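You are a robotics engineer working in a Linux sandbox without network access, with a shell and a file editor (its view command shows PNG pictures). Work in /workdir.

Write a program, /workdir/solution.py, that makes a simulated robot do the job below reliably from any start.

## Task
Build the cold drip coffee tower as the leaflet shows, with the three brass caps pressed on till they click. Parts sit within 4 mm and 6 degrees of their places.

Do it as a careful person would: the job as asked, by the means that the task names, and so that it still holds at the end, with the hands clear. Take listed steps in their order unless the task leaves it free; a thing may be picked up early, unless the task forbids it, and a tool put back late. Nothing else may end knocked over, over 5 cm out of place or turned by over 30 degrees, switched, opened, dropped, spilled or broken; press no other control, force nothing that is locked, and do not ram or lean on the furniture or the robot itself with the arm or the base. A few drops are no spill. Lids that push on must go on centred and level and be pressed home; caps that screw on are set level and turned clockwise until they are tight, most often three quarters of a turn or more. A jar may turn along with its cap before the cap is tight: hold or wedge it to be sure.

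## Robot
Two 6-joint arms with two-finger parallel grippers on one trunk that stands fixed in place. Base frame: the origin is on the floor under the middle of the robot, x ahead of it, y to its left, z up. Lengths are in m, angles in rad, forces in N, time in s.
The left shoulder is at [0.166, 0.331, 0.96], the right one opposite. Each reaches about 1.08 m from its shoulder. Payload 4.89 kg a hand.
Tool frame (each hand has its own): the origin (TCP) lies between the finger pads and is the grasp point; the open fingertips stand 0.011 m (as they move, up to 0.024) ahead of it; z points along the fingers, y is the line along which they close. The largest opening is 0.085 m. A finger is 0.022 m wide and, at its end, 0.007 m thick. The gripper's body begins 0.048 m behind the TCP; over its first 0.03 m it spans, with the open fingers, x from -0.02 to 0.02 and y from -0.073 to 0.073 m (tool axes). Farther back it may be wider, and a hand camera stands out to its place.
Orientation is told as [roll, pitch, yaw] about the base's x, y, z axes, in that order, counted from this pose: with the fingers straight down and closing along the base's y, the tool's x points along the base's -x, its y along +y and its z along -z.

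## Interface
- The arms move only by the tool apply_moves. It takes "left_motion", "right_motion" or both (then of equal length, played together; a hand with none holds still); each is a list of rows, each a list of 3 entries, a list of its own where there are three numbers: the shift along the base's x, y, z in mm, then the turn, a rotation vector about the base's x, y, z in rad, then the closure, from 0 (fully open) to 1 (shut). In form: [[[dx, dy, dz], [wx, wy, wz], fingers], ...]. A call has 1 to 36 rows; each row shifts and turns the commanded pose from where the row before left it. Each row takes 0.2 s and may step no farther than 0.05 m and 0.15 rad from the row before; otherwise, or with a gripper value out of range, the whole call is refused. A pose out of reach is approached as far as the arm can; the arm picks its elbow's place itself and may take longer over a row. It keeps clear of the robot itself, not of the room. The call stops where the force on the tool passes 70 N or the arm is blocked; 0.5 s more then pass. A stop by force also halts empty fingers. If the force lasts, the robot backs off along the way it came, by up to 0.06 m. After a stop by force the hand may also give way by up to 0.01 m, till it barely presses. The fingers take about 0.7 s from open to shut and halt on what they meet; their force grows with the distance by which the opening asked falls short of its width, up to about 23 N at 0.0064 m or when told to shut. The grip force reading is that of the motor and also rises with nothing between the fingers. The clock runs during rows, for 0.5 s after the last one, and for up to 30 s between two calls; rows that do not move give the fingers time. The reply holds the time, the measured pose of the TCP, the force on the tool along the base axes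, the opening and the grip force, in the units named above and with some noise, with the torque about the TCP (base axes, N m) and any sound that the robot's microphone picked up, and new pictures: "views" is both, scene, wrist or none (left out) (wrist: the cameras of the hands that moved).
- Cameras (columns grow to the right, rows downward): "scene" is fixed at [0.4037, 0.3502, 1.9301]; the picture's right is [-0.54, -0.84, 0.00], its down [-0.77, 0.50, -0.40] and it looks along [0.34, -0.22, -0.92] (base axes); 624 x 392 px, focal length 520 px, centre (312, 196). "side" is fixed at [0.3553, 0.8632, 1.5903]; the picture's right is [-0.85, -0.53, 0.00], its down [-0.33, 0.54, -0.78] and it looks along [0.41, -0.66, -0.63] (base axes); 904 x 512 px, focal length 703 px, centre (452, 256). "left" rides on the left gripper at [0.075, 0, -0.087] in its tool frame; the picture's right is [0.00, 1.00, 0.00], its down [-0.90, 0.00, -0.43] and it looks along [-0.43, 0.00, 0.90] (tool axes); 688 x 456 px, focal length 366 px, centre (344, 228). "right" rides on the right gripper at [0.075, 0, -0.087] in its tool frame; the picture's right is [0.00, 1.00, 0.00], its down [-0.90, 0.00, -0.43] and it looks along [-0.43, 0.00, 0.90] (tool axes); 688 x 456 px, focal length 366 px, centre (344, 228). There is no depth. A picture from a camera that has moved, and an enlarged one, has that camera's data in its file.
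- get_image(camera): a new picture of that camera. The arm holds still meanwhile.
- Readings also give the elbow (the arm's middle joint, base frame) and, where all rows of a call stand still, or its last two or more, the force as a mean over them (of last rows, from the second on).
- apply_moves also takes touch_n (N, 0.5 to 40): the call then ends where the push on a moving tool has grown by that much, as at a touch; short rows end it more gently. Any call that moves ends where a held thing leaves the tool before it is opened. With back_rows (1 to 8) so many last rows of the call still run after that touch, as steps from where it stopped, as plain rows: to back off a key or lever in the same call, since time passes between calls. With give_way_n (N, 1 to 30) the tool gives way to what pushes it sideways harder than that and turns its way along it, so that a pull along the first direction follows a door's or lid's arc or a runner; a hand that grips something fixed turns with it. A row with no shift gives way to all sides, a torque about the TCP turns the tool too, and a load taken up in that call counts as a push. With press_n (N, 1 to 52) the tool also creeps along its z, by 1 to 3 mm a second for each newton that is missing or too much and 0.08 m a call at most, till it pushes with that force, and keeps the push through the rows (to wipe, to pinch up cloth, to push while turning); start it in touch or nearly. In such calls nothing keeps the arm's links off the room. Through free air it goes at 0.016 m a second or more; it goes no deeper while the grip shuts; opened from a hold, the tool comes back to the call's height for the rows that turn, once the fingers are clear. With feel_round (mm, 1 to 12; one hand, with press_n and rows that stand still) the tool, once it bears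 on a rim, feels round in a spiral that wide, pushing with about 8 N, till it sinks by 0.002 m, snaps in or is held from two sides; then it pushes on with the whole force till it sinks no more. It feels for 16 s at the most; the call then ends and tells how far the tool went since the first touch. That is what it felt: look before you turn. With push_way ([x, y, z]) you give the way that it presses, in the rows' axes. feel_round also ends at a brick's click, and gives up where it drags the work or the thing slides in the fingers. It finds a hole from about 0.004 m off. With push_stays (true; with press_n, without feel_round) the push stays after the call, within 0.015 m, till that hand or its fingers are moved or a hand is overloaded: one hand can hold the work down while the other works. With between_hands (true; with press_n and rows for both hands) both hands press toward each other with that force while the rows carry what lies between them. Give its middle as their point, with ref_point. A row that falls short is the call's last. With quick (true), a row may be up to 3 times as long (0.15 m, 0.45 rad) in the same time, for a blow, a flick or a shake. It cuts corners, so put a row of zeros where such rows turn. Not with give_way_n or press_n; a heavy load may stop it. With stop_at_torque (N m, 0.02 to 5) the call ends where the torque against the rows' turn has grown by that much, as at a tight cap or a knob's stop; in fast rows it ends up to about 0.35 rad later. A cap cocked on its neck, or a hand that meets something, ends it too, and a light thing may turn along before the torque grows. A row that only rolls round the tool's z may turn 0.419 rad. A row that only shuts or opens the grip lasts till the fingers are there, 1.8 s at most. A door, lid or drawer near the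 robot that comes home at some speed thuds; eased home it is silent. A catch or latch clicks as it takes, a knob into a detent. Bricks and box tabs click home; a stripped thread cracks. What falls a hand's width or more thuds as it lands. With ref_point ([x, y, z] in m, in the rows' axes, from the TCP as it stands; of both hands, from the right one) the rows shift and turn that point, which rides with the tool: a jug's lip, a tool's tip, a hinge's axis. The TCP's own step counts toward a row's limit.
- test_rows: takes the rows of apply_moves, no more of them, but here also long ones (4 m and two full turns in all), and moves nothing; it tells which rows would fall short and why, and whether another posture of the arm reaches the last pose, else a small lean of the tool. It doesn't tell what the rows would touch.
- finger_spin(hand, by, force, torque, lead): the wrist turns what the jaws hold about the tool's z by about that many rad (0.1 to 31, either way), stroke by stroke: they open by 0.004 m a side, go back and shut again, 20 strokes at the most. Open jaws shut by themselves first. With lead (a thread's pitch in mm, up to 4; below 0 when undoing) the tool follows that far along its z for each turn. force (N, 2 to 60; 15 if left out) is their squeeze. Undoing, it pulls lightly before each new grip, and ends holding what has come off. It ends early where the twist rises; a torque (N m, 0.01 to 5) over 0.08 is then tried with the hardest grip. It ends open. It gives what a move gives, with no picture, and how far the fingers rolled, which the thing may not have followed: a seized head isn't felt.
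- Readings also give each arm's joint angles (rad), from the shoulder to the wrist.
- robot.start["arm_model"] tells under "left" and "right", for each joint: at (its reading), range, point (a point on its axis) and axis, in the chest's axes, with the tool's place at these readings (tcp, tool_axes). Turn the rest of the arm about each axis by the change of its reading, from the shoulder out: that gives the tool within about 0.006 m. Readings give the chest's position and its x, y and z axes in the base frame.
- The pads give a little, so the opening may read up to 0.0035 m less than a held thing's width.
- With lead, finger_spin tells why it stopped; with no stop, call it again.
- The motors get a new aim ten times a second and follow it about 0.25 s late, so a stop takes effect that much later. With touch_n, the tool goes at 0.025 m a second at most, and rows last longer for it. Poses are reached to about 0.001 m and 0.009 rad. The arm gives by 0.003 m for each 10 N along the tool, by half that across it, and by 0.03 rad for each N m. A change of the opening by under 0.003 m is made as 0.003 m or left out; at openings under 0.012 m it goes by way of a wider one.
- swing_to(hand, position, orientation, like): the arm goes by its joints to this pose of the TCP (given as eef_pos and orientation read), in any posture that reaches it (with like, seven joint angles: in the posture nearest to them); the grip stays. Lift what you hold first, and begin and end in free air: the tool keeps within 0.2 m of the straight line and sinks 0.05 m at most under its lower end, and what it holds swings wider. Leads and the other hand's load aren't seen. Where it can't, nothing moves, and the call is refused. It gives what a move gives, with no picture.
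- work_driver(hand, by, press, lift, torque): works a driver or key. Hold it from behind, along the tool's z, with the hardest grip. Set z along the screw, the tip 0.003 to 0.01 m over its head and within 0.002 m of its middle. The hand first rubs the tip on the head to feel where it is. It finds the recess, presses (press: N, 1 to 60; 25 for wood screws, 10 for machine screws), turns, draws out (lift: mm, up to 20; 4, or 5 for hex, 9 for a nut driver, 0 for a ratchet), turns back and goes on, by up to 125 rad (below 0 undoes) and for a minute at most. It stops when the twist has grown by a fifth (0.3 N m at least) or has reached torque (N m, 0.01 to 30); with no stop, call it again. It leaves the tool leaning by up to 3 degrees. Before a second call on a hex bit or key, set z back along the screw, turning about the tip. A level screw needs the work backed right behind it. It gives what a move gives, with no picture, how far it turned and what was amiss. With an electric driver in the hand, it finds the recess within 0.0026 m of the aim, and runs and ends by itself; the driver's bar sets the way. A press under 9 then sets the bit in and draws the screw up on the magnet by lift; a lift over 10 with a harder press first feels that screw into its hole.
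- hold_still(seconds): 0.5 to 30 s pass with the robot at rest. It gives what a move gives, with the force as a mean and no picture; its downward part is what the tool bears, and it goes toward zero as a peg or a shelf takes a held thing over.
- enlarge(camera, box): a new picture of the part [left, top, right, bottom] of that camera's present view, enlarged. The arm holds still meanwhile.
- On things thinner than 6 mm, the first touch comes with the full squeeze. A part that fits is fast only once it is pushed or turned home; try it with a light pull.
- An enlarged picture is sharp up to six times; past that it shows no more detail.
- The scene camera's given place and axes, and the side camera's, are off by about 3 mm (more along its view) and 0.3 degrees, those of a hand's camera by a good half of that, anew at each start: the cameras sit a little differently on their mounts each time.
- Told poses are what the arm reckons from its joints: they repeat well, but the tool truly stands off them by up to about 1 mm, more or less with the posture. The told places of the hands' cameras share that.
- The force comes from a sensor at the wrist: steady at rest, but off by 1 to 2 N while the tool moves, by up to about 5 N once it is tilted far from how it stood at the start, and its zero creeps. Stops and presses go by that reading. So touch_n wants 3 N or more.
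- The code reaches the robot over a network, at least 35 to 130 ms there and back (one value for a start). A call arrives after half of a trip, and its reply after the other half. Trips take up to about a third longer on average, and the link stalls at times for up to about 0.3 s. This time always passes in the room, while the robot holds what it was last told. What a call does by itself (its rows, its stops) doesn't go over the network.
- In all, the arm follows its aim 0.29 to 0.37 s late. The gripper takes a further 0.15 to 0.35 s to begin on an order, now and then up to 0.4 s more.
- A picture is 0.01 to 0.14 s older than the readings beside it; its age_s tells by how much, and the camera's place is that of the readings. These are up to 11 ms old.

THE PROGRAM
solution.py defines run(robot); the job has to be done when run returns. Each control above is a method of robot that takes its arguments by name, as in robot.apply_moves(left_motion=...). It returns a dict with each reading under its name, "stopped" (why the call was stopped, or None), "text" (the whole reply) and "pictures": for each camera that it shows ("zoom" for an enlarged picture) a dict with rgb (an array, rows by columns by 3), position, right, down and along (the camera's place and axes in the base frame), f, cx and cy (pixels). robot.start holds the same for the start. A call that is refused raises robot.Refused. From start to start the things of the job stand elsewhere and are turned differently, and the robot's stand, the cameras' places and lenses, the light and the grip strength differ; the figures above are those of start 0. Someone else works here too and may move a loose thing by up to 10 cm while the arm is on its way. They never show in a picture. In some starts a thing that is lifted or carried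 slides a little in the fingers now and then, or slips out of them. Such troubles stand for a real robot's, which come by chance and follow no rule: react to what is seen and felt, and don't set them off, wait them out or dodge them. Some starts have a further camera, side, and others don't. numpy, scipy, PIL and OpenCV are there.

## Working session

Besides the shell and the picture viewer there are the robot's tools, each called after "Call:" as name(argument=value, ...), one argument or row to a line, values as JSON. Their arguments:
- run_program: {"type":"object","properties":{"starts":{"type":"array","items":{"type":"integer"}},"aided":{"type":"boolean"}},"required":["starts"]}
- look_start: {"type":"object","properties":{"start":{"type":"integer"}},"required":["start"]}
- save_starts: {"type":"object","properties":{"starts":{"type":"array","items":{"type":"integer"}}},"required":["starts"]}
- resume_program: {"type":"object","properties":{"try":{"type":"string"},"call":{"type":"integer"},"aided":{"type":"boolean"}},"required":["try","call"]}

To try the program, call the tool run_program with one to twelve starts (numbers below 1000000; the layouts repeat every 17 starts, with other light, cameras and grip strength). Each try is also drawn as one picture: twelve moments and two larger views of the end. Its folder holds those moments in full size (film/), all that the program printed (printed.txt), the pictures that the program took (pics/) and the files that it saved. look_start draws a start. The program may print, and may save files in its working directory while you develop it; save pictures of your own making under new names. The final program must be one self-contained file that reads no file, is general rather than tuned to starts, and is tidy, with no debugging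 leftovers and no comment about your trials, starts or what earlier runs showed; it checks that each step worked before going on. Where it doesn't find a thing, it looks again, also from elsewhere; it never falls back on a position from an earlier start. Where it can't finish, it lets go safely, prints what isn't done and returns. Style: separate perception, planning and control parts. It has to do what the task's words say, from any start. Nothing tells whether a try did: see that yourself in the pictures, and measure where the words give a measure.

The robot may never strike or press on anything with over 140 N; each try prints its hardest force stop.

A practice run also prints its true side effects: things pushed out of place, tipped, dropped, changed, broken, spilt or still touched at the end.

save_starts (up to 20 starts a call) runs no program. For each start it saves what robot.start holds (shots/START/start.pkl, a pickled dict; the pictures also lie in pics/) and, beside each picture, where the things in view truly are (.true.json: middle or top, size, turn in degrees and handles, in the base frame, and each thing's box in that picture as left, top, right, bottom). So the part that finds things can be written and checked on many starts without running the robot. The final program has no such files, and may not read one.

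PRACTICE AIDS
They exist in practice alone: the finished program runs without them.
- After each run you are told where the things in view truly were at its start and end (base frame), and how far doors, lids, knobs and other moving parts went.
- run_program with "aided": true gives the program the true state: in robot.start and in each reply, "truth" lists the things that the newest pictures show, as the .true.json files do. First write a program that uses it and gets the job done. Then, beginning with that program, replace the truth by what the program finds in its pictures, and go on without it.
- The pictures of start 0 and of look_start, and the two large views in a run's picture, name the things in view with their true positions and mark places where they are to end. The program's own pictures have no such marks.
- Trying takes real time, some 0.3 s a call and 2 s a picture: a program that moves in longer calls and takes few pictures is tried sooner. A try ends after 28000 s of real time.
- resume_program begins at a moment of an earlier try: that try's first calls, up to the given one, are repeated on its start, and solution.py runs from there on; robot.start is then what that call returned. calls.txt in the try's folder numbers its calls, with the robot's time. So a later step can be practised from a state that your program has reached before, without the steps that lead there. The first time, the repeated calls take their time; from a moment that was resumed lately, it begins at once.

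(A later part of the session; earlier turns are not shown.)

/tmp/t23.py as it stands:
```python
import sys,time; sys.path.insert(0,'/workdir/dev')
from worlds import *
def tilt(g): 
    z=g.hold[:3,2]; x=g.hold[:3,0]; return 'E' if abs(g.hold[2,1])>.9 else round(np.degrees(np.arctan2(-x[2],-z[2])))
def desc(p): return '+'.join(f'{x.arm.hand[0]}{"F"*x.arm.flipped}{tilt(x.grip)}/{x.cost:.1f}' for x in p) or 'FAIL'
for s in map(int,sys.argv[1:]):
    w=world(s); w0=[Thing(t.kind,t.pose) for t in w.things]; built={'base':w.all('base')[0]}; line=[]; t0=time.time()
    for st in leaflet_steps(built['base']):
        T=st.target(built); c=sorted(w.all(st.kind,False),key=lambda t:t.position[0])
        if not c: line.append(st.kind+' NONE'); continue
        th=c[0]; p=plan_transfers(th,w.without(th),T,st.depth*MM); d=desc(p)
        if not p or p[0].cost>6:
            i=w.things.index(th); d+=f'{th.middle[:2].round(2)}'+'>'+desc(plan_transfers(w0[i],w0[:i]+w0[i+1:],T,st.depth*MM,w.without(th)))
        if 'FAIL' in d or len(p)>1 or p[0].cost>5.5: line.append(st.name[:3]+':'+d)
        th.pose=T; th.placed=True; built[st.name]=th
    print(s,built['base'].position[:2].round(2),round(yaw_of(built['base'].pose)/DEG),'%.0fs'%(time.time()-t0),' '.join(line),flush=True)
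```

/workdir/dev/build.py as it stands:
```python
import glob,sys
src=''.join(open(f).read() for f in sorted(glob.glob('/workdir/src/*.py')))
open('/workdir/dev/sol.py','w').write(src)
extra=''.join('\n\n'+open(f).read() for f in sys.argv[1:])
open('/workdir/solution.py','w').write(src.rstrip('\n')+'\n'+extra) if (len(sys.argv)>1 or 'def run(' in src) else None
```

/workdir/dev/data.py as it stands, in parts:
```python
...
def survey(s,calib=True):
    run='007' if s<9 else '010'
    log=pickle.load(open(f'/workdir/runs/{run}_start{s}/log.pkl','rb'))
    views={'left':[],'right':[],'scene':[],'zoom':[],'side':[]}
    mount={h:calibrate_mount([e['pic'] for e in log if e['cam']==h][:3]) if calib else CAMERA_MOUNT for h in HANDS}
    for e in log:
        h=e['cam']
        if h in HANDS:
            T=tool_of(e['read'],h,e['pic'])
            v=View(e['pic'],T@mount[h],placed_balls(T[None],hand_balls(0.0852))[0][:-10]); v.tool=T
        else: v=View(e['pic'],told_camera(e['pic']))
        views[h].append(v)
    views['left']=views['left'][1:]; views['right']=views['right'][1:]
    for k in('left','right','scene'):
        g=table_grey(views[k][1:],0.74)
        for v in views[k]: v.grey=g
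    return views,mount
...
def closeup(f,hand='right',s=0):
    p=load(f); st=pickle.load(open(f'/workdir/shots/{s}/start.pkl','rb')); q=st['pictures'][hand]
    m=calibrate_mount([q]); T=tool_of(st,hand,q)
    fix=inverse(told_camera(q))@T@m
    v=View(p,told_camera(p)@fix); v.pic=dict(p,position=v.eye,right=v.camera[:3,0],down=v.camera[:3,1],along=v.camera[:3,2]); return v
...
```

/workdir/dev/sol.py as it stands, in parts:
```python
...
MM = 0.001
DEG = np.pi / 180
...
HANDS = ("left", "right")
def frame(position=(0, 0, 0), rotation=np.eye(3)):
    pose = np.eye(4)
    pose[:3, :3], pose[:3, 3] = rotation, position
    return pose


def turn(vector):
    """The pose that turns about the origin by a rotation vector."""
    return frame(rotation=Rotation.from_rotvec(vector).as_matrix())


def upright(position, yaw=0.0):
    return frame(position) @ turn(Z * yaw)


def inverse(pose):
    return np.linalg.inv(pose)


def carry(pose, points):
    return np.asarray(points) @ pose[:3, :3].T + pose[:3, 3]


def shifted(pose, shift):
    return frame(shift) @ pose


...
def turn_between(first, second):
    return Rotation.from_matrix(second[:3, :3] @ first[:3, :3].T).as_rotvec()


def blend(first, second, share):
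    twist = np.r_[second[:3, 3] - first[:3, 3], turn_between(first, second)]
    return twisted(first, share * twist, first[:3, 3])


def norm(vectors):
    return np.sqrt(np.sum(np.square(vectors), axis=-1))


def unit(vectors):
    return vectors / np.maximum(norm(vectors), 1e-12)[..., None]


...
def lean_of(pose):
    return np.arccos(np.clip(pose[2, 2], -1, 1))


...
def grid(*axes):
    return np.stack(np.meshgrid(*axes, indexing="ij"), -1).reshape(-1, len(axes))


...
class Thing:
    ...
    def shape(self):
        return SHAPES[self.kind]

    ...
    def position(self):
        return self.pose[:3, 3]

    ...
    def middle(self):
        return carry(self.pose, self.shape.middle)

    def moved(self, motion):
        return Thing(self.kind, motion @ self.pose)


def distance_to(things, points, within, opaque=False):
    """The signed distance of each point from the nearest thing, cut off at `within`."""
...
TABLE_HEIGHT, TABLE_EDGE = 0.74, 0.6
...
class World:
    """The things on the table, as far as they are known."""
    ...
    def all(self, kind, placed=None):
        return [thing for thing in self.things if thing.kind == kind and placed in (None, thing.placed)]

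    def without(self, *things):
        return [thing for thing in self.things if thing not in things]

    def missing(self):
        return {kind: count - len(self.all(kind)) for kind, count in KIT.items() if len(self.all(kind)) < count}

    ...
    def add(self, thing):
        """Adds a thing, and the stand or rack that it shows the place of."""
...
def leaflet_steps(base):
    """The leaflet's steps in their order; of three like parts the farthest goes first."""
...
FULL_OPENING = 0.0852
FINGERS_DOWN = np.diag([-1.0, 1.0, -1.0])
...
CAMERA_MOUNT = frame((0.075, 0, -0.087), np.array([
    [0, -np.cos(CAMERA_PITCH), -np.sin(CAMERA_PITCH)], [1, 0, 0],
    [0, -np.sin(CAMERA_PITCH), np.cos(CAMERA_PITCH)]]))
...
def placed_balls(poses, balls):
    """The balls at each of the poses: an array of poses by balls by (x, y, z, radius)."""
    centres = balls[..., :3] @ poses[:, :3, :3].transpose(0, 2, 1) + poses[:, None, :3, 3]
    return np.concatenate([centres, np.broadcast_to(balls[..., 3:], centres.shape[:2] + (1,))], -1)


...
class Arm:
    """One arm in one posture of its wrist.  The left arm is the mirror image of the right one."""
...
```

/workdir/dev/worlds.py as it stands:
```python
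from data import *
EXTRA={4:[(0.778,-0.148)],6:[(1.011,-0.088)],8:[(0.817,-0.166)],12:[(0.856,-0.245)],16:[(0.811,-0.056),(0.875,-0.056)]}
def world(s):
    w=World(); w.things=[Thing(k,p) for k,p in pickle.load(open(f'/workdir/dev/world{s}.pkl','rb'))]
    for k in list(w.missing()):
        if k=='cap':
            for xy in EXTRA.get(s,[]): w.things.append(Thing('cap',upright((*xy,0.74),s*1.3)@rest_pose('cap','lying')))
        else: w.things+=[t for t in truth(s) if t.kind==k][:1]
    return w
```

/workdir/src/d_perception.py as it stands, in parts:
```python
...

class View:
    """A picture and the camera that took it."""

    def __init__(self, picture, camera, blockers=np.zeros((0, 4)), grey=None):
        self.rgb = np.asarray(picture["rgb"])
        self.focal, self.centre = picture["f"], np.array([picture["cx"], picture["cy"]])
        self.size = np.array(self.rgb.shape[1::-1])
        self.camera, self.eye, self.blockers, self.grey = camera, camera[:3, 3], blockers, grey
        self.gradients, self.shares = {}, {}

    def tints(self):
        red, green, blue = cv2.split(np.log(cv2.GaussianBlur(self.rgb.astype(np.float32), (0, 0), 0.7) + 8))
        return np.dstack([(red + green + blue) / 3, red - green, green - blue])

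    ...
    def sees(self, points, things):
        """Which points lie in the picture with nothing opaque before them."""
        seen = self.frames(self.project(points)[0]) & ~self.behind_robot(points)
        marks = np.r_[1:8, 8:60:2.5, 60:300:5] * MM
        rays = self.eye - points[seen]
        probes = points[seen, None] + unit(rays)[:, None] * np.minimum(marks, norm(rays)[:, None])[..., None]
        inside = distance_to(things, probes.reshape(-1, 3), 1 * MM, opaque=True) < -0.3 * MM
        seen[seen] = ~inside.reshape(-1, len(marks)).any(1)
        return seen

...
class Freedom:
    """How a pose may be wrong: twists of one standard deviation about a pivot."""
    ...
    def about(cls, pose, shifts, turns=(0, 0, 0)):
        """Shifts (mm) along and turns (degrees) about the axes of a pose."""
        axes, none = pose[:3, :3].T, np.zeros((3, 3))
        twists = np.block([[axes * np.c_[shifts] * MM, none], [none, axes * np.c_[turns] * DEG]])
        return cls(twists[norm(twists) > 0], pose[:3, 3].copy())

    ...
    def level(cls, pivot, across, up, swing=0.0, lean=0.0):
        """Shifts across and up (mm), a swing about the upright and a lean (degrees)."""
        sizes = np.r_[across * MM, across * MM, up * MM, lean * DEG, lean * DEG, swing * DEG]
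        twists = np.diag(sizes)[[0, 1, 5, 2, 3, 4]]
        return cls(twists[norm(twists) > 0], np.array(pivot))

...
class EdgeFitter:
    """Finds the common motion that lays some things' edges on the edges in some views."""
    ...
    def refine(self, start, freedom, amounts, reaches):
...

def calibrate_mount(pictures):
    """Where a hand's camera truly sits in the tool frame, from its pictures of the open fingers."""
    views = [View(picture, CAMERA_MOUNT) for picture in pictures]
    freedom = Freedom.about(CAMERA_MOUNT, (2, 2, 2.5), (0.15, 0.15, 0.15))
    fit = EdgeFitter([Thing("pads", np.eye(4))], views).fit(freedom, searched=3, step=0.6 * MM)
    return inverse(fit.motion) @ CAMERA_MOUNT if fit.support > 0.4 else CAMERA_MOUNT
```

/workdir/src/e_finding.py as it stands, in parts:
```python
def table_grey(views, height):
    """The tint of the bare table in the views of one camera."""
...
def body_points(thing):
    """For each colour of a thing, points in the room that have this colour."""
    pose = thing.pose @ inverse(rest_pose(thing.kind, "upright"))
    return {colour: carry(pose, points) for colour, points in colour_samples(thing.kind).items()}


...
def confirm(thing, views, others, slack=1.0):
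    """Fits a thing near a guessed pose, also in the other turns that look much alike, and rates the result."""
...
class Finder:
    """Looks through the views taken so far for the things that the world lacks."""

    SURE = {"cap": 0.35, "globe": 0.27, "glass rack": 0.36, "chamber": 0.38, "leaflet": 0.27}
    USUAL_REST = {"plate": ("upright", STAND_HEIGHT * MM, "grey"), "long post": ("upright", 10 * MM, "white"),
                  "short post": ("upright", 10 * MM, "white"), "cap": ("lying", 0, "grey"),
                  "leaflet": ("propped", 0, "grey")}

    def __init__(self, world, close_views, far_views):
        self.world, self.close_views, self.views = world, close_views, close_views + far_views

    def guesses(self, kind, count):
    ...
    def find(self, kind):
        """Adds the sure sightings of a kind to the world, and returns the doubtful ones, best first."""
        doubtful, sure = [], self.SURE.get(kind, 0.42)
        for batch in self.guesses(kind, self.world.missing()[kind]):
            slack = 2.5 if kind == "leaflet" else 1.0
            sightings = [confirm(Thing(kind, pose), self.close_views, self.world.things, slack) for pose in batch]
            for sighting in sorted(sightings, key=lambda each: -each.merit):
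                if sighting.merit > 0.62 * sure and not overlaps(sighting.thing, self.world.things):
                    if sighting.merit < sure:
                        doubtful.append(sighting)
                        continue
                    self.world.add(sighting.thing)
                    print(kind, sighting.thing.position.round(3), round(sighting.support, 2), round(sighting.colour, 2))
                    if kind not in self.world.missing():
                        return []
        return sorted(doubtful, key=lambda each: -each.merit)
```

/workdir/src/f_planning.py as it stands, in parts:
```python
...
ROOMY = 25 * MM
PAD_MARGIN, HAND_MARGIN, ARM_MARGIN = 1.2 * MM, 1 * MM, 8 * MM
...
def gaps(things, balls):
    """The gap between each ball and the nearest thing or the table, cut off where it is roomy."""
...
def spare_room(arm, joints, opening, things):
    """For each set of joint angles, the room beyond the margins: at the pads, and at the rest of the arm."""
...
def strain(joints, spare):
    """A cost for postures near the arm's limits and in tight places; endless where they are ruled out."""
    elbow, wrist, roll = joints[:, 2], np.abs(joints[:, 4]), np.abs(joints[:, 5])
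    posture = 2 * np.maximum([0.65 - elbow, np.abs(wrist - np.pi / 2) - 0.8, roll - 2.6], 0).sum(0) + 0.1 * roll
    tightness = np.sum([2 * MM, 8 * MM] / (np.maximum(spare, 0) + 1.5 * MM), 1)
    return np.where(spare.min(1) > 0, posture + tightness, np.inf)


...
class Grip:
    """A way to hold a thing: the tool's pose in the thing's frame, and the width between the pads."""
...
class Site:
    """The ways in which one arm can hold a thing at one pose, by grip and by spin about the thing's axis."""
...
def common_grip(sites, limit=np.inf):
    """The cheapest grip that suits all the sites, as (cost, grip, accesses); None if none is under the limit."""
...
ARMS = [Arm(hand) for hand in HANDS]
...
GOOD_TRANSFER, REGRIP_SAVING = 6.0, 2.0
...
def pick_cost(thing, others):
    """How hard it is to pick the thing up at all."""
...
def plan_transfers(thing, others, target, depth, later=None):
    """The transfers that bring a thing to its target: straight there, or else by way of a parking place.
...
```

```bash
cd /workdir && python - <<'E'
p='/workdir/src/d_perception.py'; s=open(p).read()
s=s.replace('''        marks = np.r_[1:8, 8:60:2.5, 60:300:5] * MM
        rays = self.eye - points[seen]
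        probes = points[seen, None] + unit(rays)[:, None] * np.minimum(marks, norm(rays)[:, None])[..., None]
        inside = distance_to(things, probes.reshape(-1, 3), 1 * MM, opaque=True) < -0.3 * MM
        seen[seen] = ~inside.reshape(-1, len(marks)).any(1)
''','''        seen[seen] = in_sight(self.eye, points[seen], things)
''')
s=s.replace('''class View:
''','''def in_sight(eye, points, things):
    """Which points have nothing opaque between them and the eye."""
    marks, rays = np.r_[1:8, 8:60:2.5, 60:300:5] * MM, eye - points
    probes = points[:, None] + unit(rays)[:, None] * np.minimum(marks, norm(rays)[:, None])[..., None]
    inside = distance_to(things, probes.reshape(-1, 3), 1 * MM, opaque=True) < -0.3 * MM
    return ~inside.reshape(-1, len(marks)).any(1)


class View:
''')
open(p,'w').write(s)
p='/workdir/src/e_finding.py'; s=open(p).read()
s=s.replace('''                    print(kind, sighting.thing.position.round(3), round(sighting.support, 2), round(sighting.colour, 2))
''','')
s=s.replace('"globe": 0.27','"globe": 0.2')
s+='''

def fit_in_hand(load, tool, view, others):
    """Fits a held thing, which may have slid or turned between the pads."""
    def freedom(slide, swing):
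        twists = Freedom.about(tool, (slide, 0.4, slide), (0.4, swing, 0.4)).twists
        return Freedom(twists[[0, 2, 4, 1, 3, 5]], carry(tool, Z * 10 * MM))

    fitter = EdgeFitter([load], [view], others)
    near = fitter.fit(freedom(1.2, 1.2), 3, 0.8 * MM)
    far = fitter.fit(freedom(5, 6), 3, 1.6 * MM)
    if far.support < near.support + 0.06:
        return near
    return fitter.refine(far.motion, freedom(1.2, 1.2), np.zeros(6), [1.2 * MM, 0.9 * MM, 0.5 * MM])
'''
open(p,'w').write(s)
E
cat >> src/f_planning.py <<'E'


class Router:
    """Finds an arm's way through free air, as corners in joint space."""

    CLEAR, LEVERS = 18 * MM, np.array([0.9, 0.9, 0.6, 0.35, 0.3, 0.18])

    def __init__(self, arm, things, opening, load=np.zeros((0, 3))):
        self.arm, self.things, self.opening = arm, things, opening
        self.load = np.c_[load, np.zeros(len(load))]

    def room(self, joints):
        load = gaps(self.things, placed_balls(self.arm.poses(joints), self.load))
        return np.minimum(spare_room(self.arm, joints, self.opening, self.things).min(1), load.min(1, initial=ROOMY))

    def is_clear(self, joints, ends, rooms):
        """Whether each posture has room enough; near the ends it needs hardly more than they have."""
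        poses, apart = self.arm.poses(joints), norm((joints[:, None] - ends) * self.LEVERS)
        needed = np.minimum((np.minimum(rooms, 0.6 * rooms) - 1 * MM + 0.12 * apart).min(1), self.CLEAR - ARM_MARGIN)
        return (self.room(joints) > needed) & (poses[:, 0, 3] > 0.33) & (poses[:, 2, 3] < 1.45)

    def detours(self, ends, count):
        chance = np.random.default_rng(count)
        poses = self.arm.poses(ends[0] + np.clip(chance.uniform(-0.4, 1.4, (count, 1)), 0, 1) * (ends[1] - ends[0]))
        poses[:, :3, 3] += chance.uniform((-0.3, -0.2, -0.05), (0.05, 0.2, 0.35), (count, 3)) * chance.uniform(0.1, 1, (count, 1))
        joints = self.arm.joints(poses)
        return joints[~np.isnan(joints[:, 0])]

    def route(self, start, goal):
        ends = np.array([start, goal])
        rooms = self.room(ends)
        for count in (0, 120, 400):
            detours = self.detours(ends, count)
            corners = np.vstack([ends, detours[self.is_clear(detours, ends, rooms)]]) if count else ends
            lengths, tried = norm((corners[:, None] - corners) * self.LEVERS) + 0.1, set()
            for _ in range(count + 1):
                onward, path = dijkstra(lengths, indices=1, return_predecessors=True)[1], [0]
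                while onward[path[-1]] >= 0:
                    path.append(onward[path[-1]])
                if path[-1] != 1:
                    break
                for leg in set(zip(path, path[1:])) - tried:
                    joints = np.linspace(*corners[list(leg)], int(lengths[leg] / (12 * MM)))
                    if not self.is_clear(joints, ends, rooms).all():
                        lengths[leg] = lengths[leg[::-1]] = np.inf
                        break
                    tried.add(leg)
                else:
                    return corners[path]
        return None


def plan_looks(things, points, distances):
    """Arms and their joint angles from which the hand's camera sees the points, the best first."""
    aim, looks = points.mean(0), []
    slants = [(0, 0)] + list(itertools.product((20, 38, 55, 70), range(0, 360, 30)))
    for (slant, bearing), distance in itertools.product(slants, distances):
        sight = upright(aim, bearing * DEG) @ turn(Y * (np.pi - slant * DEG)) @ frame(-Z * distance)
        tools = np.array([sight @ turn(Z * roll) @ turn(-X * 8 * DEG) for roll in np.arange(0, 360, 45) * DEG])
        looks.append((sight[:3, 3], 0.3 * abs(slant - 25) * DEG + distance, tools @ inverse(CAMERA_MOUNT)))
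    options = []
    for arm in ARMS:
        joints = arm.joints(np.vstack([tools for _, _, tools in looks]))
        costs = strain(joints, spare_room(arm, joints, FULL_OPENING, things) - 8 * MM).reshape(len(looks), -1)
        for (eye, cost, _), rolls, postures in zip(looks, costs, joints.reshape(len(looks), -1, 6)):
            seen = in_sight(eye, points, things).mean() if np.isfinite(rolls.min()) else 0
            if seen:
                options.append((cost + 0.2 * rolls.min() - 3 * seen, arm, postures[np.argmin(rolls)]))
    return [option[1:] for option in sorted(options, key=lambda option: option[0])]
E
cat > src/g_control.py <<'E'


# ============================================================================
# Control
# ============================================================================

class Trouble(Exception):
    """Something didn't go as planned; the job takes stock and tries again."""


MOST_ROWS, ROW_SHIFT, ROW_TURN = 36, 0.044, 0.13


def eased(length):
    """Shares of a way that would take `length` rows at full speed, with a gentle start and end."""
    for count in itertools.count(1):
        speeds = np.minimum(np.minimum(np.arange(count), np.arange(count)[::-1]) / 2.5 + 0.2, 1)
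        if speeds.sum() >= length:
            return np.cumsum(speeds) / speeds.sum()


def straight(start, end, pace=1.0):
    length = max(norm(end[:3, 3] - start[:3, 3]) / ROW_SHIFT, norm(turn_between(start, end)) / ROW_TURN)
    return [blend(start, end, share) for share in eased(length / pace)]


def swept(arm, start, end, pace):
    """The tool's poses, row by row, while the joints go evenly from start to end."""
    joints = np.linspace(start, end, 60)
    poses = arm.poses(joints)
    turns = Rotation.from_matrix(poses[1:, :3, :3] @ poses[:-1, :3, :3].transpose(0, 2, 1)).magnitude()
    rows = np.max([norm(np.diff(poses[:, :3, 3], axis=0)) / ROW_SHIFT, turns / ROW_TURN,
                   np.abs(np.diff(joints, axis=0)).max(1) / 0.2], 0)
    marks = np.r_[0, np.cumsum(rows + 1e-9)]
    shares = np.interp(eased(marks[-1] / pace) * marks[-1], marks, np.linspace(0, 1, len(marks)))
    return list(arm.poses(start + shares[:, None] * (end - start)))


class Body:
    """The robot: its readings, its moves and its pictures."""

    def __init__(self, robot):
        self.robot, self.reading = robot, robot.start
        self.closures = {hand: 1 - min(self.opening(hand) / FULL_OPENING, 1) for hand in HANDS}
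        self.mounts, self.greys = dict.fromkeys(HANDS, CAMERA_MOUNT), {}

    def tool(self, hand):
        rotation = Rotation.from_euler("xyz", self.reading[f"{hand}_orientation"]).as_matrix()
        return frame(self.reading[f"{hand}_eef_pos"], rotation @ FINGERS_DOWN)

    def joints(self, hand):
        return np.delete(self.reading[f"{hand}_joint angles"], 2)

    def arm(self, hand):
        return Arm(hand, bool(self.joints(hand)[4] < 0))

    def opening(self, hand):
        return self.reading[f"{hand}_grip_width"]

    def call(self, control, **arguments):
        try:
            reply = getattr(self.robot, control)(**arguments)
        except self.robot.Refused as refusal:
            raise Trouble(f"the robot refused a move ({refusal})") from None
        self.reading = {**self.reading, **reply}
        return reply

    def follow(self, paths, **options):
        """Leads each hand through its poses, one a row; tells why the move was stopped, if it was."""
        count = max(map(len, paths.values()))
        for rows in np.array_split(np.arange(count), -(-count // MOST_ROWS)):
            motions = {}
            for hand, path in paths.items():
                poses = [self.tool(hand)] + [path[min(row, len(path) - 1)] for row in rows]
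                motions[f"{hand}_motion"] = [
                    [((after - before)[:3, 3] / MM).tolist(), turn_between(before, after).tolist(), self.closures[hand]]
                    for before, after in zip(poses, poses[1:])]
            stopped = self.call("apply_moves", **motions, **options)["stopped"]
            if stopped:
                return stopped
        return None

    def go(self, paths, **options):
        """Like follow, for moves that must arrive."""
        stopped = self.follow(paths, **options)
        for hand, path in paths.items():
            if stopped or norm((self.tool(hand) - path[-1])[:3, 3]) > 6 * MM:
                raise Trouble(f"the {hand} hand didn't arrive ({stopped})")

    def move(self, hand, pose, pace=0.5):
        self.go({hand: straight(self.tool(hand), pose, pace)})

    def feel_along(self, hand, pose, force):
        """Goes slowly straight to a pose, and gives up at a touch."""
        start = self.tool(hand)
        count = int(norm((pose - start)[:3, 3]) / (4.5 * MM)) + 2
        self.go({hand: [blend(start, pose, share) for share in np.linspace(0, 1, count)[1:]]}, touch_n=force)

    def travel(self, arm, corners, pace):
        path = []
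        for start, end in zip(corners, corners[1:]):
            leg = swept(arm, start, end, pace)
            if path and len(path + leg) > MOST_ROWS:
                self.go({arm.hand: path})
                path = []
            path += leg
        self.go({arm.hand: path})

    def stand(self, hand, rows=1, **options):
        return self.call("apply_moves", **{f"{hand}_motion": [[[0, 0, 0], [0, 0, 0], self.closures[hand]]] * rows}, **options)

    def set_fingers(self, hand, opening):
        closure = float(np.clip(1 - opening / FULL_OPENING, 0, 1))
        if abs(closure - self.closures[hand]) > 0.01:
            self.closures[hand] = closure
            self.stand(hand)

    def picture(self, camera):
        return self.call("get_image", camera=camera)["pictures"][camera]

    def seen_tool(self, hand, picture):
        """The tool's pose for a picture of its camera, whose axes are told more finely than the tool's own."""
        axes = np.c_[picture["right"], picture["down"], picture["along"]] @ CAMERA_MOUNT[:3, :3].T
        return frame(self.tool(hand)[:3, 3], Rotation.from_matrix(axes).as_matrix())

    def hand_balls(self, hand, tool):
        return placed_balls(tool[None], hand_balls(min(round(self.opening(hand), 3), FULL_OPENING)))[0]

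    def look(self, hand):
        """A view from a hand's camera, and the tool's pose in it."""
        picture = self.picture(hand)
        tool = self.seen_tool(hand, picture)
        return View(picture, tool @ self.mounts[hand], self.hand_balls(hand, tool)[:-3], self.greys.get(hand)), tool

    def overlook(self):
        """A view from the fixed camera."""
        picture = self.picture("scene")
        camera = frame(picture["position"], np.c_[picture["right"], picture["down"], picture["along"]])
        balls = [self.hand_balls(hand, self.tool(hand)) for hand in HANDS]
        balls += [self.arm(hand).balls(self.joints(hand)[None])[0] for hand in HANDS]
        return View(picture, camera, np.vstack(balls), self.greys.get("scene"))
E
cat > src/h_job.py <<'E'


# ============================================================================
# The job
# ============================================================================

def pointing_down(x, y, z, tilt=0.0):
    return frame((x, y, z)) @ turn(-Y * tilt) @ frame(rotation=FINGERS_DOWN)


WAITING = {"left": pointing_down(0.45, 0.6, 1.1), "right": pointing_down(0.45, -0.6, 1.1)}
OVERVIEWS = [{"left": pointing_down(0.7, 0.46, 1.08), "right": pointing_down(0.7, -0.42, 1.08)},
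             {"left": pointing_down(0.72, 0.2, 1.08), "right": pointing_down(0.72, -0.16, 1.08)},
             {"left": pointing_down(0.85, 0.22, 1.08, 0.15), "right": pointing_down(0.87, -0.4, 1.06, 0.15)},
             {"left": pointing_down(0.6, 0.36, 1.02, 0.5), "right": pointing_down(0.62, -0.26, 1.0, 0.55)}]


@dataclass
class Load:
    """A thing in a hand."""
    thing: Thing
    arm: Arm
    grip: Grip


class Job:
    def __init__(self, robot):
        self.body, self.world = Body(robot), World()
        self.built, self.load = {}, None

    # --- Getting about

    def reach(self, arm, joints, opening):
        """Brings an arm to these joint angles, round all that is known, with the other one out of its way."""
        for hand in HANDS:
            if hand != arm.hand and norm((self.body.tool(hand) - WAITING[hand])[:3, 3]) > 20 * MM:
                self.travel(Arm(hand), Arm(hand).joints(WAITING[hand][None])[0], self.body.opening(hand))
        self.travel(arm, joints, opening)

    def travel(self, arm, joints, opening):
        if self.load and self.load.arm == arm:
            skin = carry(inverse(self.load.grip.hold), self.load.thing.shape.skin)
            router, pace = Router(arm, self.world.without(self.load.thing), opening, skin), 0.75
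        else:
            router, pace = Router(arm, self.world.things, opening), 1.0
            self.body.set_fingers(arm.hand, opening)
        corners = router.route(self.body.joints(arm.hand), joints)
        if corners is None:
            raise Trouble(f"no free way for the {arm.hand} hand")
        self.body.travel(arm, corners, pace)

    def look_at(self, points, distances):
        """A view of the points from wherever they show best; None if they can't be seen."""
        for arm, joints in plan_looks(self.world.things, points, distances)[:1]:
            self.reach(arm, joints, FULL_OPENING)
            return self.body.look(arm.hand)[0]
        return None

    # --- Finding things

    def survey(self):
        body, shots = self.body, {hand: [] for hand in HANDS}
        for poses in [WAITING] + OVERVIEWS:
            body.go({hand: straight(body.tool(hand), poses[hand]) for hand in HANDS})
            if poses is WAITING:
                overview = body.overlook()
            for hand in HANDS:
                shots[hand].append(body.look(hand))
        views = []
        for hand in HANDS:
            body.mounts[hand] = calibrate_mount([view for view, _ in shots[hand][:3]])
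            own = [view.taken_from(tool @ body.mounts[hand], view.blockers) for view, tool in shots[hand][1:]]
            body.greys[hand] = table_grey(own, TABLE_HEIGHT)
            for view in own:
                view.grey = body.greys[hand]
            views += own
        overview.grey = body.greys["scene"] = table_grey([overview], TABLE_HEIGHT)
        self.search(views, [overview])

    def search(self, views, far_views=(), near=None):
        """Looks into the views, then at doubtful sightings and unseen places, till nothing is missing."""
        places = grid(np.arange(0.62, 1.14, 0.02), np.arange(-0.6, 0.62, 0.02), [TABLE_HEIGHT + 12 * MM])
        hopes = np.ones(len(places)) if near is None else 0.02 + np.exp(-(norm(places[:, :2] - near[:2]) / 0.13) ** 2)
        checked, doubtful = [], []
        for _ in range(16):
            finder = Finder(self.world, views, list(far_views))
            doubtful = [sighting.thing for kind in self.world.missing() for sighting in finder.find(kind) if views]
            if not self.world.missing():
                return
            unchecked = [thing for thing in doubtful if all(norm(thing.middle - done) > 15 * MM for done in checked)]
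            if unchecked:
                checked.append(unchecked[0].middle)
                points = np.vstack(list(body_points(unchecked[0]).values()))
                view = self.look_at(points, np.array([0.15, 0.2, 0.28]) + unchecked[0].shape.radius)
            else:
                hopes[distance_to(self.world.things, places, 10 * MM) < 8 * MM] = 0
                for view in views:
                    hopes[view.sees(places, self.world.things) & (norm(places - view.eye) < 0.55)] *= 0.01
                close = norm(places[:, None] - places) < 0.07
                aimed = close[np.argmax(close @ hopes)] & (hopes > 0.1 * hopes.max())
                hopes[aimed] *= 0.4
                view = self.look_at(places[aimed], (0.22, 0.3))
            views = views + [view] * bool(view)
        raise Trouble(f"not found: {', '.join(self.world.missing())}")

    def lose(self, thing, why):
        self.world.things.remove(thing)
        self.lost_at = thing.middle
        raise Trouble(f"the {thing.kind} {why}")

    # --- Picking up

    def pick(self, thing, transfer):
        arm, access, hand = transfer.arm, transfer.pick, transfer.arm.hand
        others, planned = self.world.without(thing), thing.pose
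        self.reach(arm, arm.joints(shifted(access.tool, access.empty_way)[None])[0], access.opening)

        sighting = confirm(thing, [self.body.look(hand)[0]], others)
        if sighting.merit < 0.2:
            self.lose(thing, "isn't where it was")
        thing.pose = sighting.thing.pose
        motion = thing.pose @ inverse(planned)
        if norm(thing.middle - carry(planned, thing.shape.middle)) > 5 * MM or norm(turn_between(planned, thing.pose)) > 8 * DEG:
            return False
        tool = motion @ access.tool
        self.body.move(hand, shifted(tool, 0.8 * access.empty_way))
        self.body.feel_along(hand, tool, 7)

        view, tool = self.body.look(hand)
        fit = EdgeFitter([thing], [view], others).fit(Freedom.level(thing.middle, 1.2, 0.7, 0.5))
        self.body.set_fingers(hand, 0)
        if abs(self.body.opening(hand) - transfer.grip.width + 1.5 * MM) > 3.5 * MM:
            self.body.set_fingers(hand, access.opening)
            self.body.move(hand, shifted(tool, access.empty_way))
            self.lose(thing, "wasn't between the fingers")
        hold = inverse(fit.motion @ thing.pose) @ tool
        centred = frame(Y * (carry(inverse(transfer.grip.hold), thing.shape.middle) - carry(inverse(hold), thing.shape.middle)))
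        self.load = Load(thing, arm, Grip(hold @ inverse(centred), transfer.grip.width))
        self.body.move(hand, shifted(self.body.tool(hand), access.loaded_way), 0.35)
        self.inspect_load()
        return True

    def inspect_load(self):
        """Measures how the thing sits in the hand, and returns the view."""
        load = self.load
        view, tool = self.body.look(load.arm.hand)
        load.thing.pose = tool @ inverse(load.grip.hold)
        fit = fit_in_hand(load.thing, tool, view, self.world.without(load.thing))
        load.thing.pose = fit.motion @ load.thing.pose
        load.grip = Grip(inverse(load.thing.pose) @ tool, load.grip.width)
        return view

    # --- Putting down

    def inspect_tower(self, view, step):
        """Corrects the places of the tower as a whole and then of the parts that are to bear the next one."""
        tower, target = list(self.built.values()), step.target(self.built)
        near = [part for part in tower if part.shape.high[2] + part.position[2] > target[2, 3] - 40 * MM]
        fit = EdgeFitter(near, [view], self.world.without(*near)).fit(Freedom.level(target[:3, 3], 1.5, 0.3, 0.3))
        for part in tower:
            part.pose = fit.motion @ part.pose
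        for name in step.bearers:
            part = self.built[name]
            fit = EdgeFitter([part], [view], self.world.without(part)).fit(Freedom.level(target[:3, 3], 0.6, 0))
            part.pose = fit.motion @ part.pose

    def aligned(self, target):
        """The tool's pose, turned no more than needed, that brings the held thing to the target."""
        tool, hold = self.body.tool(self.load.arm.hand), self.load.grip.hold
        if self.load.thing.kind != "plate":
            off = inverse(target) @ tool @ inverse(hold)
            target = target @ turn(Z * np.arctan2(off[1, 0] - off[0, 1], off[0, 0] + off[1, 1]))
        return target @ hold

    def lower(self, tool, depth):
        """Lowers the hand to the tool's pose till it touches; tells how far above that pose it stopped."""
        hand = self.load.arm.hand
        heights = [self.body.tool(hand)[2, 3] - tool[2, 3]]
        while heights[-1] > -3.5 * MM:
            delicate = heights[-1] < 7 * MM or heights[-1] > depth - 6 * MM
            heights.append(heights[-1] - (1.5 if delicate else 4) * MM)
        self.body.follow({hand: [shifted(tool, Z * height) for height in heights]}, touch_n=5)
        return self.body.tool(hand)[2, 3] - tool[2, 3]

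    def put(self, target, depth, step=None):
        load = self.load
        thing, arm, hand, others = load.thing, load.arm, load.arm.hand, self.world.without(load.thing)
        found = common_grip([Site(arm, Thing(thing.kind, target), others, [load.grip], depth, step=5)])
        if not found:
            raise Trouble(f"the {thing.kind} can't be put in as it is held")
        access = found[2][0]
        self.reach(arm, arm.joints(shifted(access.tool, access.loaded_way)[None])[0], load.grip.width)
        for attempt in range(4):
            for _ in range(2):
                view = self.inspect_load()
                if step:
                    self.inspect_tower(view, step)
                    target = step.target(self.built)
                tool = self.aligned(target)
                self.body.move(hand, shifted(tool, Z * (depth + 6 * MM)), 0.3)
            height = self.lower(tool, depth)
            if thing.kind == "cap" and step and height < 10 * MM:
                for force in (12, 20, 28, 36):
                    reply = self.body.stand(hand, 5, press_n=force, push_way=[0, 0, -1])
                    if "click" in reply["text"]:
                        break
                break
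            if height < 2.5 * MM:
                break
            self.body.move(hand, shifted(self.body.tool(hand), Z * (depth + 12 * MM - height)), 0.3)
        else:
            raise Trouble(f"the {thing.kind} doesn't go in")
        thing.pose, self.load = self.body.tool(hand) @ inverse(load.grip.hold), None
        thing.pose = target @ turn(Z * 0)
        self.body.set_fingers(hand, access.opening)
        self.body.move(hand, shifted(self.body.tool(hand), access.empty_way), 0.4)
        view = self.body.look(hand)[0]
        fit = EdgeFitter([thing], [view], others).fit(Freedom.level(thing.middle, 1.0, 0.5, 0.3 * (thing.kind == "plate")))
        thing.pose = fit.motion @ thing.pose

    # --- The leaflet

    def fit_part(self, step):
        for _ in range(8):
            if self.world.missing():
                self.search([], near=self.lost_at)
            target = step.target(self.built)
            thing = min(self.world.all(step.kind, placed=False), key=lambda each: each.middle[0])
            plan = plan_transfers(thing, self.world.without(thing), target, step.depth * MM)
            if not plan:
                raise Trouble(f"no way to fit the {step.name}")
            try:
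                if not self.pick(thing, plan[0]):
                    continue
            except Trouble as trouble:
                print(trouble)
                if self.load:
                    raise
                continue
            self.put(plan[0].target, plan[0].depth, step if len(plan) == 1 else None)
            if len(plan) == 1:
                thing.placed, self.built[step.name] = True, thing
                return

    def clear_the_way(self, steps):
        """Parks the parts that would be hard to get at once the tower has grown."""
        built, loose = dict(self.built), [thing for thing in self.world.things if not thing.placed]
        for step in steps:
            target = step.target(built)
            thing = min((each for each in loose if each.kind == step.kind), key=lambda each: each.middle[0])
            loose.remove(thing)
            later = loose + list(built.values())
            if norm((thing.middle - built["base"].middle)[:2]) < 0.3 and step.kind != "plate":
                cost = pick_cost(thing, later)
                if cost > GOOD_TRANSFER - 1 and pick_cost(thing, self.world.without(thing)) < cost - 1:
                    for _ in range(3):
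                        plan = plan_transfers(thing, self.world.without(thing), target, step.depth * MM, later)
                        if plan and self.pick(thing, plan[0]):
                            self.put(plan[0].target, plan[0].depth)
                            break
            built[step.name] = Thing(step.kind, target)

    def build(self):
        self.survey()
        base = self.built["base"] = self.world.all("base")[0]
        base.placed = True
        steps = leaflet_steps(base)
        for index, step in enumerate(steps):
            if index == 2:
                self.clear_the_way(steps[index:])
            self.fit_part(step)
        for hand in HANDS:
            self.travel(Arm(hand), Arm(hand).joints(WAITING[hand][None])[0], FULL_OPENING)


def run(robot):
    try:
        Job(robot).build()
    except Trouble as trouble:
        print(f"Not done: {trouble}")
E
python - <<'E'
p='/workdir/src/d_perception.py'; s=open(p).read()
s=s.replace('''    def tints(self):''','''    def taken_from(self, camera, blockers):
        """The same picture, with the camera and the robot thought to be elsewhere."""
        return View(self.picture, camera, blockers, self.grey)

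    def tints(self):''')
s=s.replace('''        self.rgb = np.asarray(picture["rgb"])
''','''        self.picture, self.rgb = picture, np.asarray(picture["rgb"])
''')
s=s.replace('''def calibrate_mount(pictures):
    """Where a hand's camera truly sits in the tool frame, from its pictures of the open fingers."""
    views = [View(picture, CAMERA_MOUNT) for picture in pictures]''','''def calibrate_mount(views):
    """Where a hand's camera truly sits in the tool frame, from its views of the open fingers."""
    views = [View(view.picture, CAMERA_MOUNT) for view in views]''')
open(p,'w').write(s)
p='/workdir/dev/data.py'; s=open(p).read()
s=s.replace("calibrate_mount([e['pic'] for e in log","calibrate_mount([View(e['pic'],CAMERA_MOUNT) for e in log").replace("calibrate_mount([q])","calibrate_mount([View(q,CAMERA_MOUNT)])")
open(p,'w').write(s)
E
python - <<'E'
import json,glob
t=json.load(open(glob.glob('/workdir/shots/0/pics/*scene.true.json')[0])); print({k:v for k,v in t.items() if k!='things'}); print(t['things'][0]); print([x['name'] for x in t['things']])
E
```

```text
{'time_s': 0.0}
{'name': 'tower base', 'centre': [0.841, 0.058, 0.757], 'size': [0.196, 0.196, 0.035], 'yaw': -89.0, 'tilt': 0, 'foot_top_z': [0.74, 0.775], 'box': [262, 145, 371, 246]}
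['tower base', 'long post', 'short post', 'long post', 'short post', 'long post', 'short post', 'tower plate', 'tower plate', 'carafe', 'drip funnel', 'coffee chamber', 'filter sieve', 'drip spreader', 'water globe', 'globe stopper']
```

```bash
cd /workdir && cat > dev/dbg.py <<'E'
# ---- development wrapper (never part of the final file)
import time, pickle, traceback, os, re
_L=open('log.txt','w'); _S=dict(n=0,truth=None,t=0,job=None,recs=[],t0=time.time(),c0=time.process_time())
np.set_printoptions(precision=1,suppress=True,linewidth=200)
def log(*a): print(*a,file=_L,flush=True)
_NAMES={'tower base':'base','tower plate':'plate','drip funnel':'funnel','coffee chamber':'chamber','filter sieve':'sieve','drip spreader':'spreader','water globe':'globe','globe stopper':'stopper'}
def _wrap(cls,name,before=None,after=None):
    f=getattr(cls,name) if cls else globals()[name]
    def g(*a,**k):
        if before: before(*a,**k)
        r=f(*a,**k)
        if after: after(r,*a,**k)
        return r
    setattr(cls,name,g) if cls else globals().__setitem__(name,g)
def _call(r,self,control,**k):
    _S['n']+=1; _S['t']=r.get('t',_S['t'])
    if control=='get_image': _S['truth']=r.get('truth'); r['pictures'][k['camera']]['name']='%03d_%s'%(_S['n'],k['camera'])
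    h='left' if 'left_motion' in k else 'right'
    extra={a:b for a,b in r.items() if not re.match('left|right|chest|t$|text|pictures|stopped|truth',a)}
    if r['stopped'] or extra or 'press_n' in k: log('    #%d t=%.0f'%(_S['n'],_S['t']),{a:b for a,b in k.items() if 'motion' not in a},'|',r['stopped'],extra,'F',r.get(h+'_force'),'z %.1f'%(r[h+'_eef_pos'][2]/MM))
_wrap(Body,'call',after=_call)
def _true(th):
    T=_S['truth']; T=T['things'] if isinstance(T,dict) else T or []
    c=[t for t in T if _NAMES.get(t['name'],t['name'])==th.kind]
    if not c: return ''
    t=min(c,key=lambda t:norm(np.array(t['centre'])-th.middle)); 
    return 'err %s tilt %s'%((th.middle-t['centre'])/MM,t['tilt'])
def _fit(r,self,freedom,*a,**k):
    if _S['job'].built and len(self.views)==1:
        p=self.parts[-1]; q=p.moved(r.motion); v=self.views[0]
        log('      fit',v.picture.get('name'),p.kind,len(self.parts),'d',(carry(r.motion,freedom.pivot)-freedom.pivot)/MM,'w',turn_between(np.eye(4),r.motion)/DEG,'sup %.2f n %d'%(r.support,r.seen),'lean %.1f'%(lean_of(q.pose)/DEG),_true(q))
        _S['recs'].append(dict(name=v.picture.get('name'),camera=v.camera,blockers=v.blockers,grey=v.grey,parts=[(t.kind,t.pose) for t in self.parts],others=[(t.kind,t.pose) for t in self.others],motion=r.motion,freedom=(freedom.twists,freedom.pivot)))
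_wrap(EdgeFitter,'fit',after=_fit)
def _tilt(g):
    z=g.hold[:3,2]; x=g.hold[:3,0]; return 'E' if abs(g.hold[2,1])>.9 else round(np.degrees(np.arctan2(-x[2],-z[2])))
def _desc(p): return '+'.join(f'{x.arm.hand[0]}{"F"*x.arm.flipped}{_tilt(x.grip)}/h{x.grip.hold[2,3]/MM:.0f}/{x.cost:.1f}' for x in p) or 'FAIL'
_wrap(None,'plan_transfers',after=lambda r,th,*a,**k: log('  plan',th.kind,th.middle/MM,_desc(r)))
def _step(self,step):
    log('STEP',step.name,'#%d t=%.0f real=%.0f cpu=%.0f'%(_S['n'],_S['t'],time.time()-_S['t0'],time.process_time()-_S['c0']))
    pickle.dump(dict(things=[(t.kind,t.pose,t.placed) for t in self.world.things],built={k:self.world.things.index(v) for k,v in self.built.items() if v in self.world.things},mounts=self.body.mounts,greys=self.body.greys,closures=self.body.closures),open('state%03d.pkl'%_S['n'],'wb'))
    pickle.dump(_S['recs'],open('recs.pkl','wb'))
_wrap(Job,'fit_part',before=_step)
_wrap(Job,'lower',after=lambda r,self,*a,**k: log('    lowered to %.1f'%(r/MM),'lateral',(self.body.tool(self.load.arm.hand)-a[0])[:2,3]/MM))
_wrap(Job,'look_at',after=lambda r,self,p,*a,**k: log('  look',p.mean(0)/MM,len(p),r and (r.picture['name'],r.eye/MM),self.world.missing()))
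_wrap(Body,'set_fingers',after=lambda r,self,h,o: o==0 and log('    shut #%d'%_S['n'],self.opening(h)/MM,self.reading[h+'_grasp_force']))
_wrap(Trouble,'__init__',before=lambda self,*a: log('  !! #%d'%_S['n'],*a))
_wrap(Job,'__init__',after=lambda r,self,robot: _S.update(job=self))
RESUME=None
def _resume(self):
    s=pickle.load(open(RESUME,'rb')); self.world.things=[Thing(*t) for t in s['things']]
    self.built.update({k:self.world.things[i] for k,i in s['built'].items()}); self.body.mounts,self.body.greys,self.body.closures=s['mounts'],s['greys'],s['closures']
_run=run
def run(robot):
    if RESUME:
        Job.survey=_resume; f=Job.fit_part; Job.fit_part=lambda self,step: step.name in self.built or f(self,step); Job.clear_the_way=lambda *a: None
    try: _run(robot)
    except Exception: traceback.print_exc(limit=-4); traceback.print_exc(file=_L)
    log('END #%d t=%.0f real=%.0f cpu=%.0f'%(_S['n'],_S['t'],time.time()-_S['t0'],time.process_time()-_S['c0']))
    pickle.dump(_S['recs'],open('recs.pkl','wb'))
    print('built',len(_S['job'].built)-1,'t=%.0f'%_S['t'])
E
python dev/build.py dev/dbg.py && python -c "
import ast;ast.parse(open('/workdir/solution.py').read())" && python -m pyflakes solution.py 2>&1 | head
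```

```text
python3.13: No module named pyflakes
```

Call:
run_program(
  starts=[3,4],
  aided=true,
)

```text
start 3: the program ran to its end; ended at 4 s after 2 calls; force stops 0; side effects: none; picture: runs/011_start3/film.png
truly, at the start (base frame, m): tower base middle [0.853, 0.08, 0.757], turned -90.0 degrees; long post middle [0.775, 0.54, 0.831], turned -90.0 degrees; short post middle [0.775, 0.48, 0.816], turned -90.0 degrees; long post middle [0.835, 0.54, 0.831], turned -90.0 degrees; short post middle [0.835, 0.48, 0.816], turned -90.0 degrees; long post middle [0.895, 0.54, 0.831], turned -90.0 degrees; short post middle [0.895, 0.48, 0.816], turned -90.0 degrees; tower plate middle [0.75, 0.32, 0.771], turned -90.0 degrees; tower plate middle [0.96, 0.32, 0.771], turned 90.0 degrees; carafe middle [0.675, 0.089, 0.781], turned 117.0 degrees; drip funnel middle [0.95, -0.3, 0.808], turned -90.0 degrees; coffee chamber middle [0.813, -0.408, 0.78], turned 86.0 degrees; filter sieve middle [0.714, -0.11, 0.771], turned -178.0 degrees; drip spreader middle [0.714, -0.41, 0.752], turned 60.0 degrees; water globe middle [0.95, -0.115, 0.833], turned -90.0 degrees; globe stopper middle [0.683, -0.321, 0.749], turned -81.0 degrees
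truly, at the end (base frame, m): tower base middle [0.853, 0.08, 0.757], turned -90.0 degrees; long post middle [0.775, 0.54, 0.831], turned -90.0 degrees; short post middle [0.775, 0.48, 0.816], turned -90.0 degrees; long post middle [0.835, 0.54, 0.831], turned -90.0 degrees; short post middle [0.835, 0.48, 0.816], turned -90.0 degrees; long post middle [0.895, 0.54, 0.831], turned -90.0 degrees; short post middle [0.895, 0.48, 0.816], turned -90.0 degrees; tower plate middle [0.75, 0.32, 0.771], turned -90.0 degrees; tower plate middle [0.96, 0.32, 0.771], turned 90.0 degrees; carafe middle [0.675, 0.089, 0.781], turned 117.0 degrees; drip funnel middle [0.95, -0.3, 0.808], turned -90.0 degrees; coffee chamber middle [0.813, -0.408, 0.78], turned 86.0 degrees; filter sieve middle [0.714, -0.11, 0.771], turned -178.0 degrees; drip spreader middle [0.714, -0.41, 0.752], turned 60.0 degrees; water globe middle [0.95, -0.115, 0.833], turned -90.0 degrees; globe stopper middle [0.683, -0.321, 0.749], turned -81.0 degrees
Traceback (most recent call last):
  File "solution.py", line 1534, in overlook
    picture = self.picture("scene")
  File "solution.py", line 1516, in picture
    return self.call("get_image", camera=camera)["pictures"][camera]
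           ~~~~~~~~~^^^^^^^^^^^^^^^^^^^^^^^^^^^^
  File "solution.py", line 1832, in g
    if after: after(r,*a,**k)
              ~~~~~^^^^^^^^^^
  File "solution.py", line 1840, in _call
    if r['stopped'] or extra or 'press_n' in k: log('    #%d t=%.0f'%(_S['n'],_S['t']),{a:b for a,b in k.items() if 'motion' not in a},'|',r['stopped'],extra,'F',r.get(h+'_force'),'z %.1f'%(r[h+'_eef_pos'][2]/MM))
                                                                                                                                                                                              ~^^^^^^^^^^^^^^
KeyError: 'right_eef_pos'
built -1 t=4

start 4: the program ran to its end; ended at 3 s after 2 calls; force stops 0; side effects: none; picture: runs/011_start4/film.png
truly, at the start (base frame, m): tower base middle [0.886, 0.042, 0.757], turned 7.0 degrees; long post middle [0.775, 0.49, 0.831], turned -90.0 degrees; short post middle [0.775, 0.43, 0.816], turned -90.0 degrees; long post middle [0.835, 0.49, 0.831], turned -90.0 degrees; short post middle [0.835, 0.43, 0.816], turned -90.0 degrees; long post middle [0.895, 0.49, 0.831], turned -90.0 degrees; short post middle [0.895, 0.43, 0.816], turned -90.0 degrees; tower plate middle [0.75, 0.27, 0.771], turned -90.0 degrees; tower plate middle [0.96, 0.27, 0.771], turned 90.0 degrees; carafe middle [0.707, -0.193, 0.781], turned -23.0 degrees; drip funnel middle [0.95, -0.35, 0.808], turned -90.0 degrees; coffee chamber middle [0.95, -0.265, 0.801], turned -90.0 degrees; filter sieve middle [1.028, -0.441, 0.771], turned 91.0 degrees; drip spreader middle [0.836, -0.421, 0.752], turned 51.0 degrees; water globe middle [0.95, -0.165, 0.833], turned -90.0 degrees; globe stopper middle [0.81, -0.268, 0.749],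 turned -27.0 degrees
truly, at the end (base frame, m): tower base middle [0.886, 0.042, 0.757], turned 7.0 degrees; long post middle [0.775, 0.49, 0.831], turned -90.0 degrees; short post middle [0.775, 0.43, 0.816], turned -90.0 degrees; long post middle [0.835, 0.49, 0.831], turned -90.0 degrees; short post middle [0.835, 0.43, 0.816], turned -90.0 degrees; long post middle [0.895, 0.49, 0.831], turned -90.0 degrees; short post middle [0.895, 0.43, 0.816], turned -90.0 degrees; tower plate middle [0.75, 0.27, 0.771], turned -90.0 degrees; tower plate middle [0.96, 0.27, 0.771], turned 90.0 degrees; carafe middle [0.707, -0.193, 0.781], turned -23.0 degrees; drip funnel middle [0.95, -0.35, 0.808], turned -90.0 degrees; coffee chamber middle [0.95, -0.265, 0.801], turned -90.0 degrees; filter sieve middle [1.028, -0.441, 0.771], turned 91.0 degrees; drip spreader middle [0.836, -0.421, 0.752], turned 51.0 degrees; water globe middle [0.95, -0.165, 0.833], turned -90.0 degrees; globe stopper middle [0.81, -0.268, 0.749], turned -27.0 degrees
Traceback (most recent call last):
  File "solution.py", line 1534, in overlook
    picture = self.picture("scene")
  File "solution.py", line 1516, in picture
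    return self.call("get_image", camera=camera)["pictures"][camera]
           ~~~~~~~~~^^^^^^^^^^^^^^^^^^^^^^^^^^^^
  File "solution.py", line 1832, in g
    if after: after(r,*a,**k)
              ~~~~~^^^^^^^^^^
  File "solution.py", line 1840, in _call
    if r['stopped'] or extra or 'press_n' in k: log('    #%d t=%.0f'%(_S['n'],_S['t']),{a:b for a,b in k.items() if 'motion' not in a},'|',r['stopped'],extra,'F',r.get(h+'_force'),'z %.1f'%(r[h+'_eef_pos'][2]/MM))
                                                                                                                                                                                              ~^^^^^^^^^^^^^^
KeyError: 'right_eef_pos'
built -1 t=3
```

```bash
cd /workdir && python - <<'E'
p='/workdir/src/g_control.py'; s=open(p).read()
s=s.replace('''    def picture(self, camera):
        return self.call("get_image", camera=camera)["pictures"][camera]

''','')
s=s.replace('picture = self.picture(hand)','picture = self.stand(hand, views="wrist")["pictures"][hand]')
s=s.replace('picture = self.picture("scene")','picture = self.call("get_image", camera="scene")["pictures"]["scene"]')
open(p,'w').write(s)
p='/workdir/dev/dbg.py'; s=open(p).read()
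s=s.replace("""    if control=='get_image': _S['truth']=r.get('truth'); r['pictures'][k['camera']]['name']='%03d_%s'%(_S['n'],k['camera'])
""","""    for c,pic in r.get('pictures',{}).items(): _S['truth']=r.get('truth'); pic['name']='%03d_%s'%(_S['n'],c)
    if control in('get_image','enlarge','test_rows'): return
""")
open(p,'w').write(s)
E
python dev/build.py dev/dbg.py
```

```text
(no output)
```

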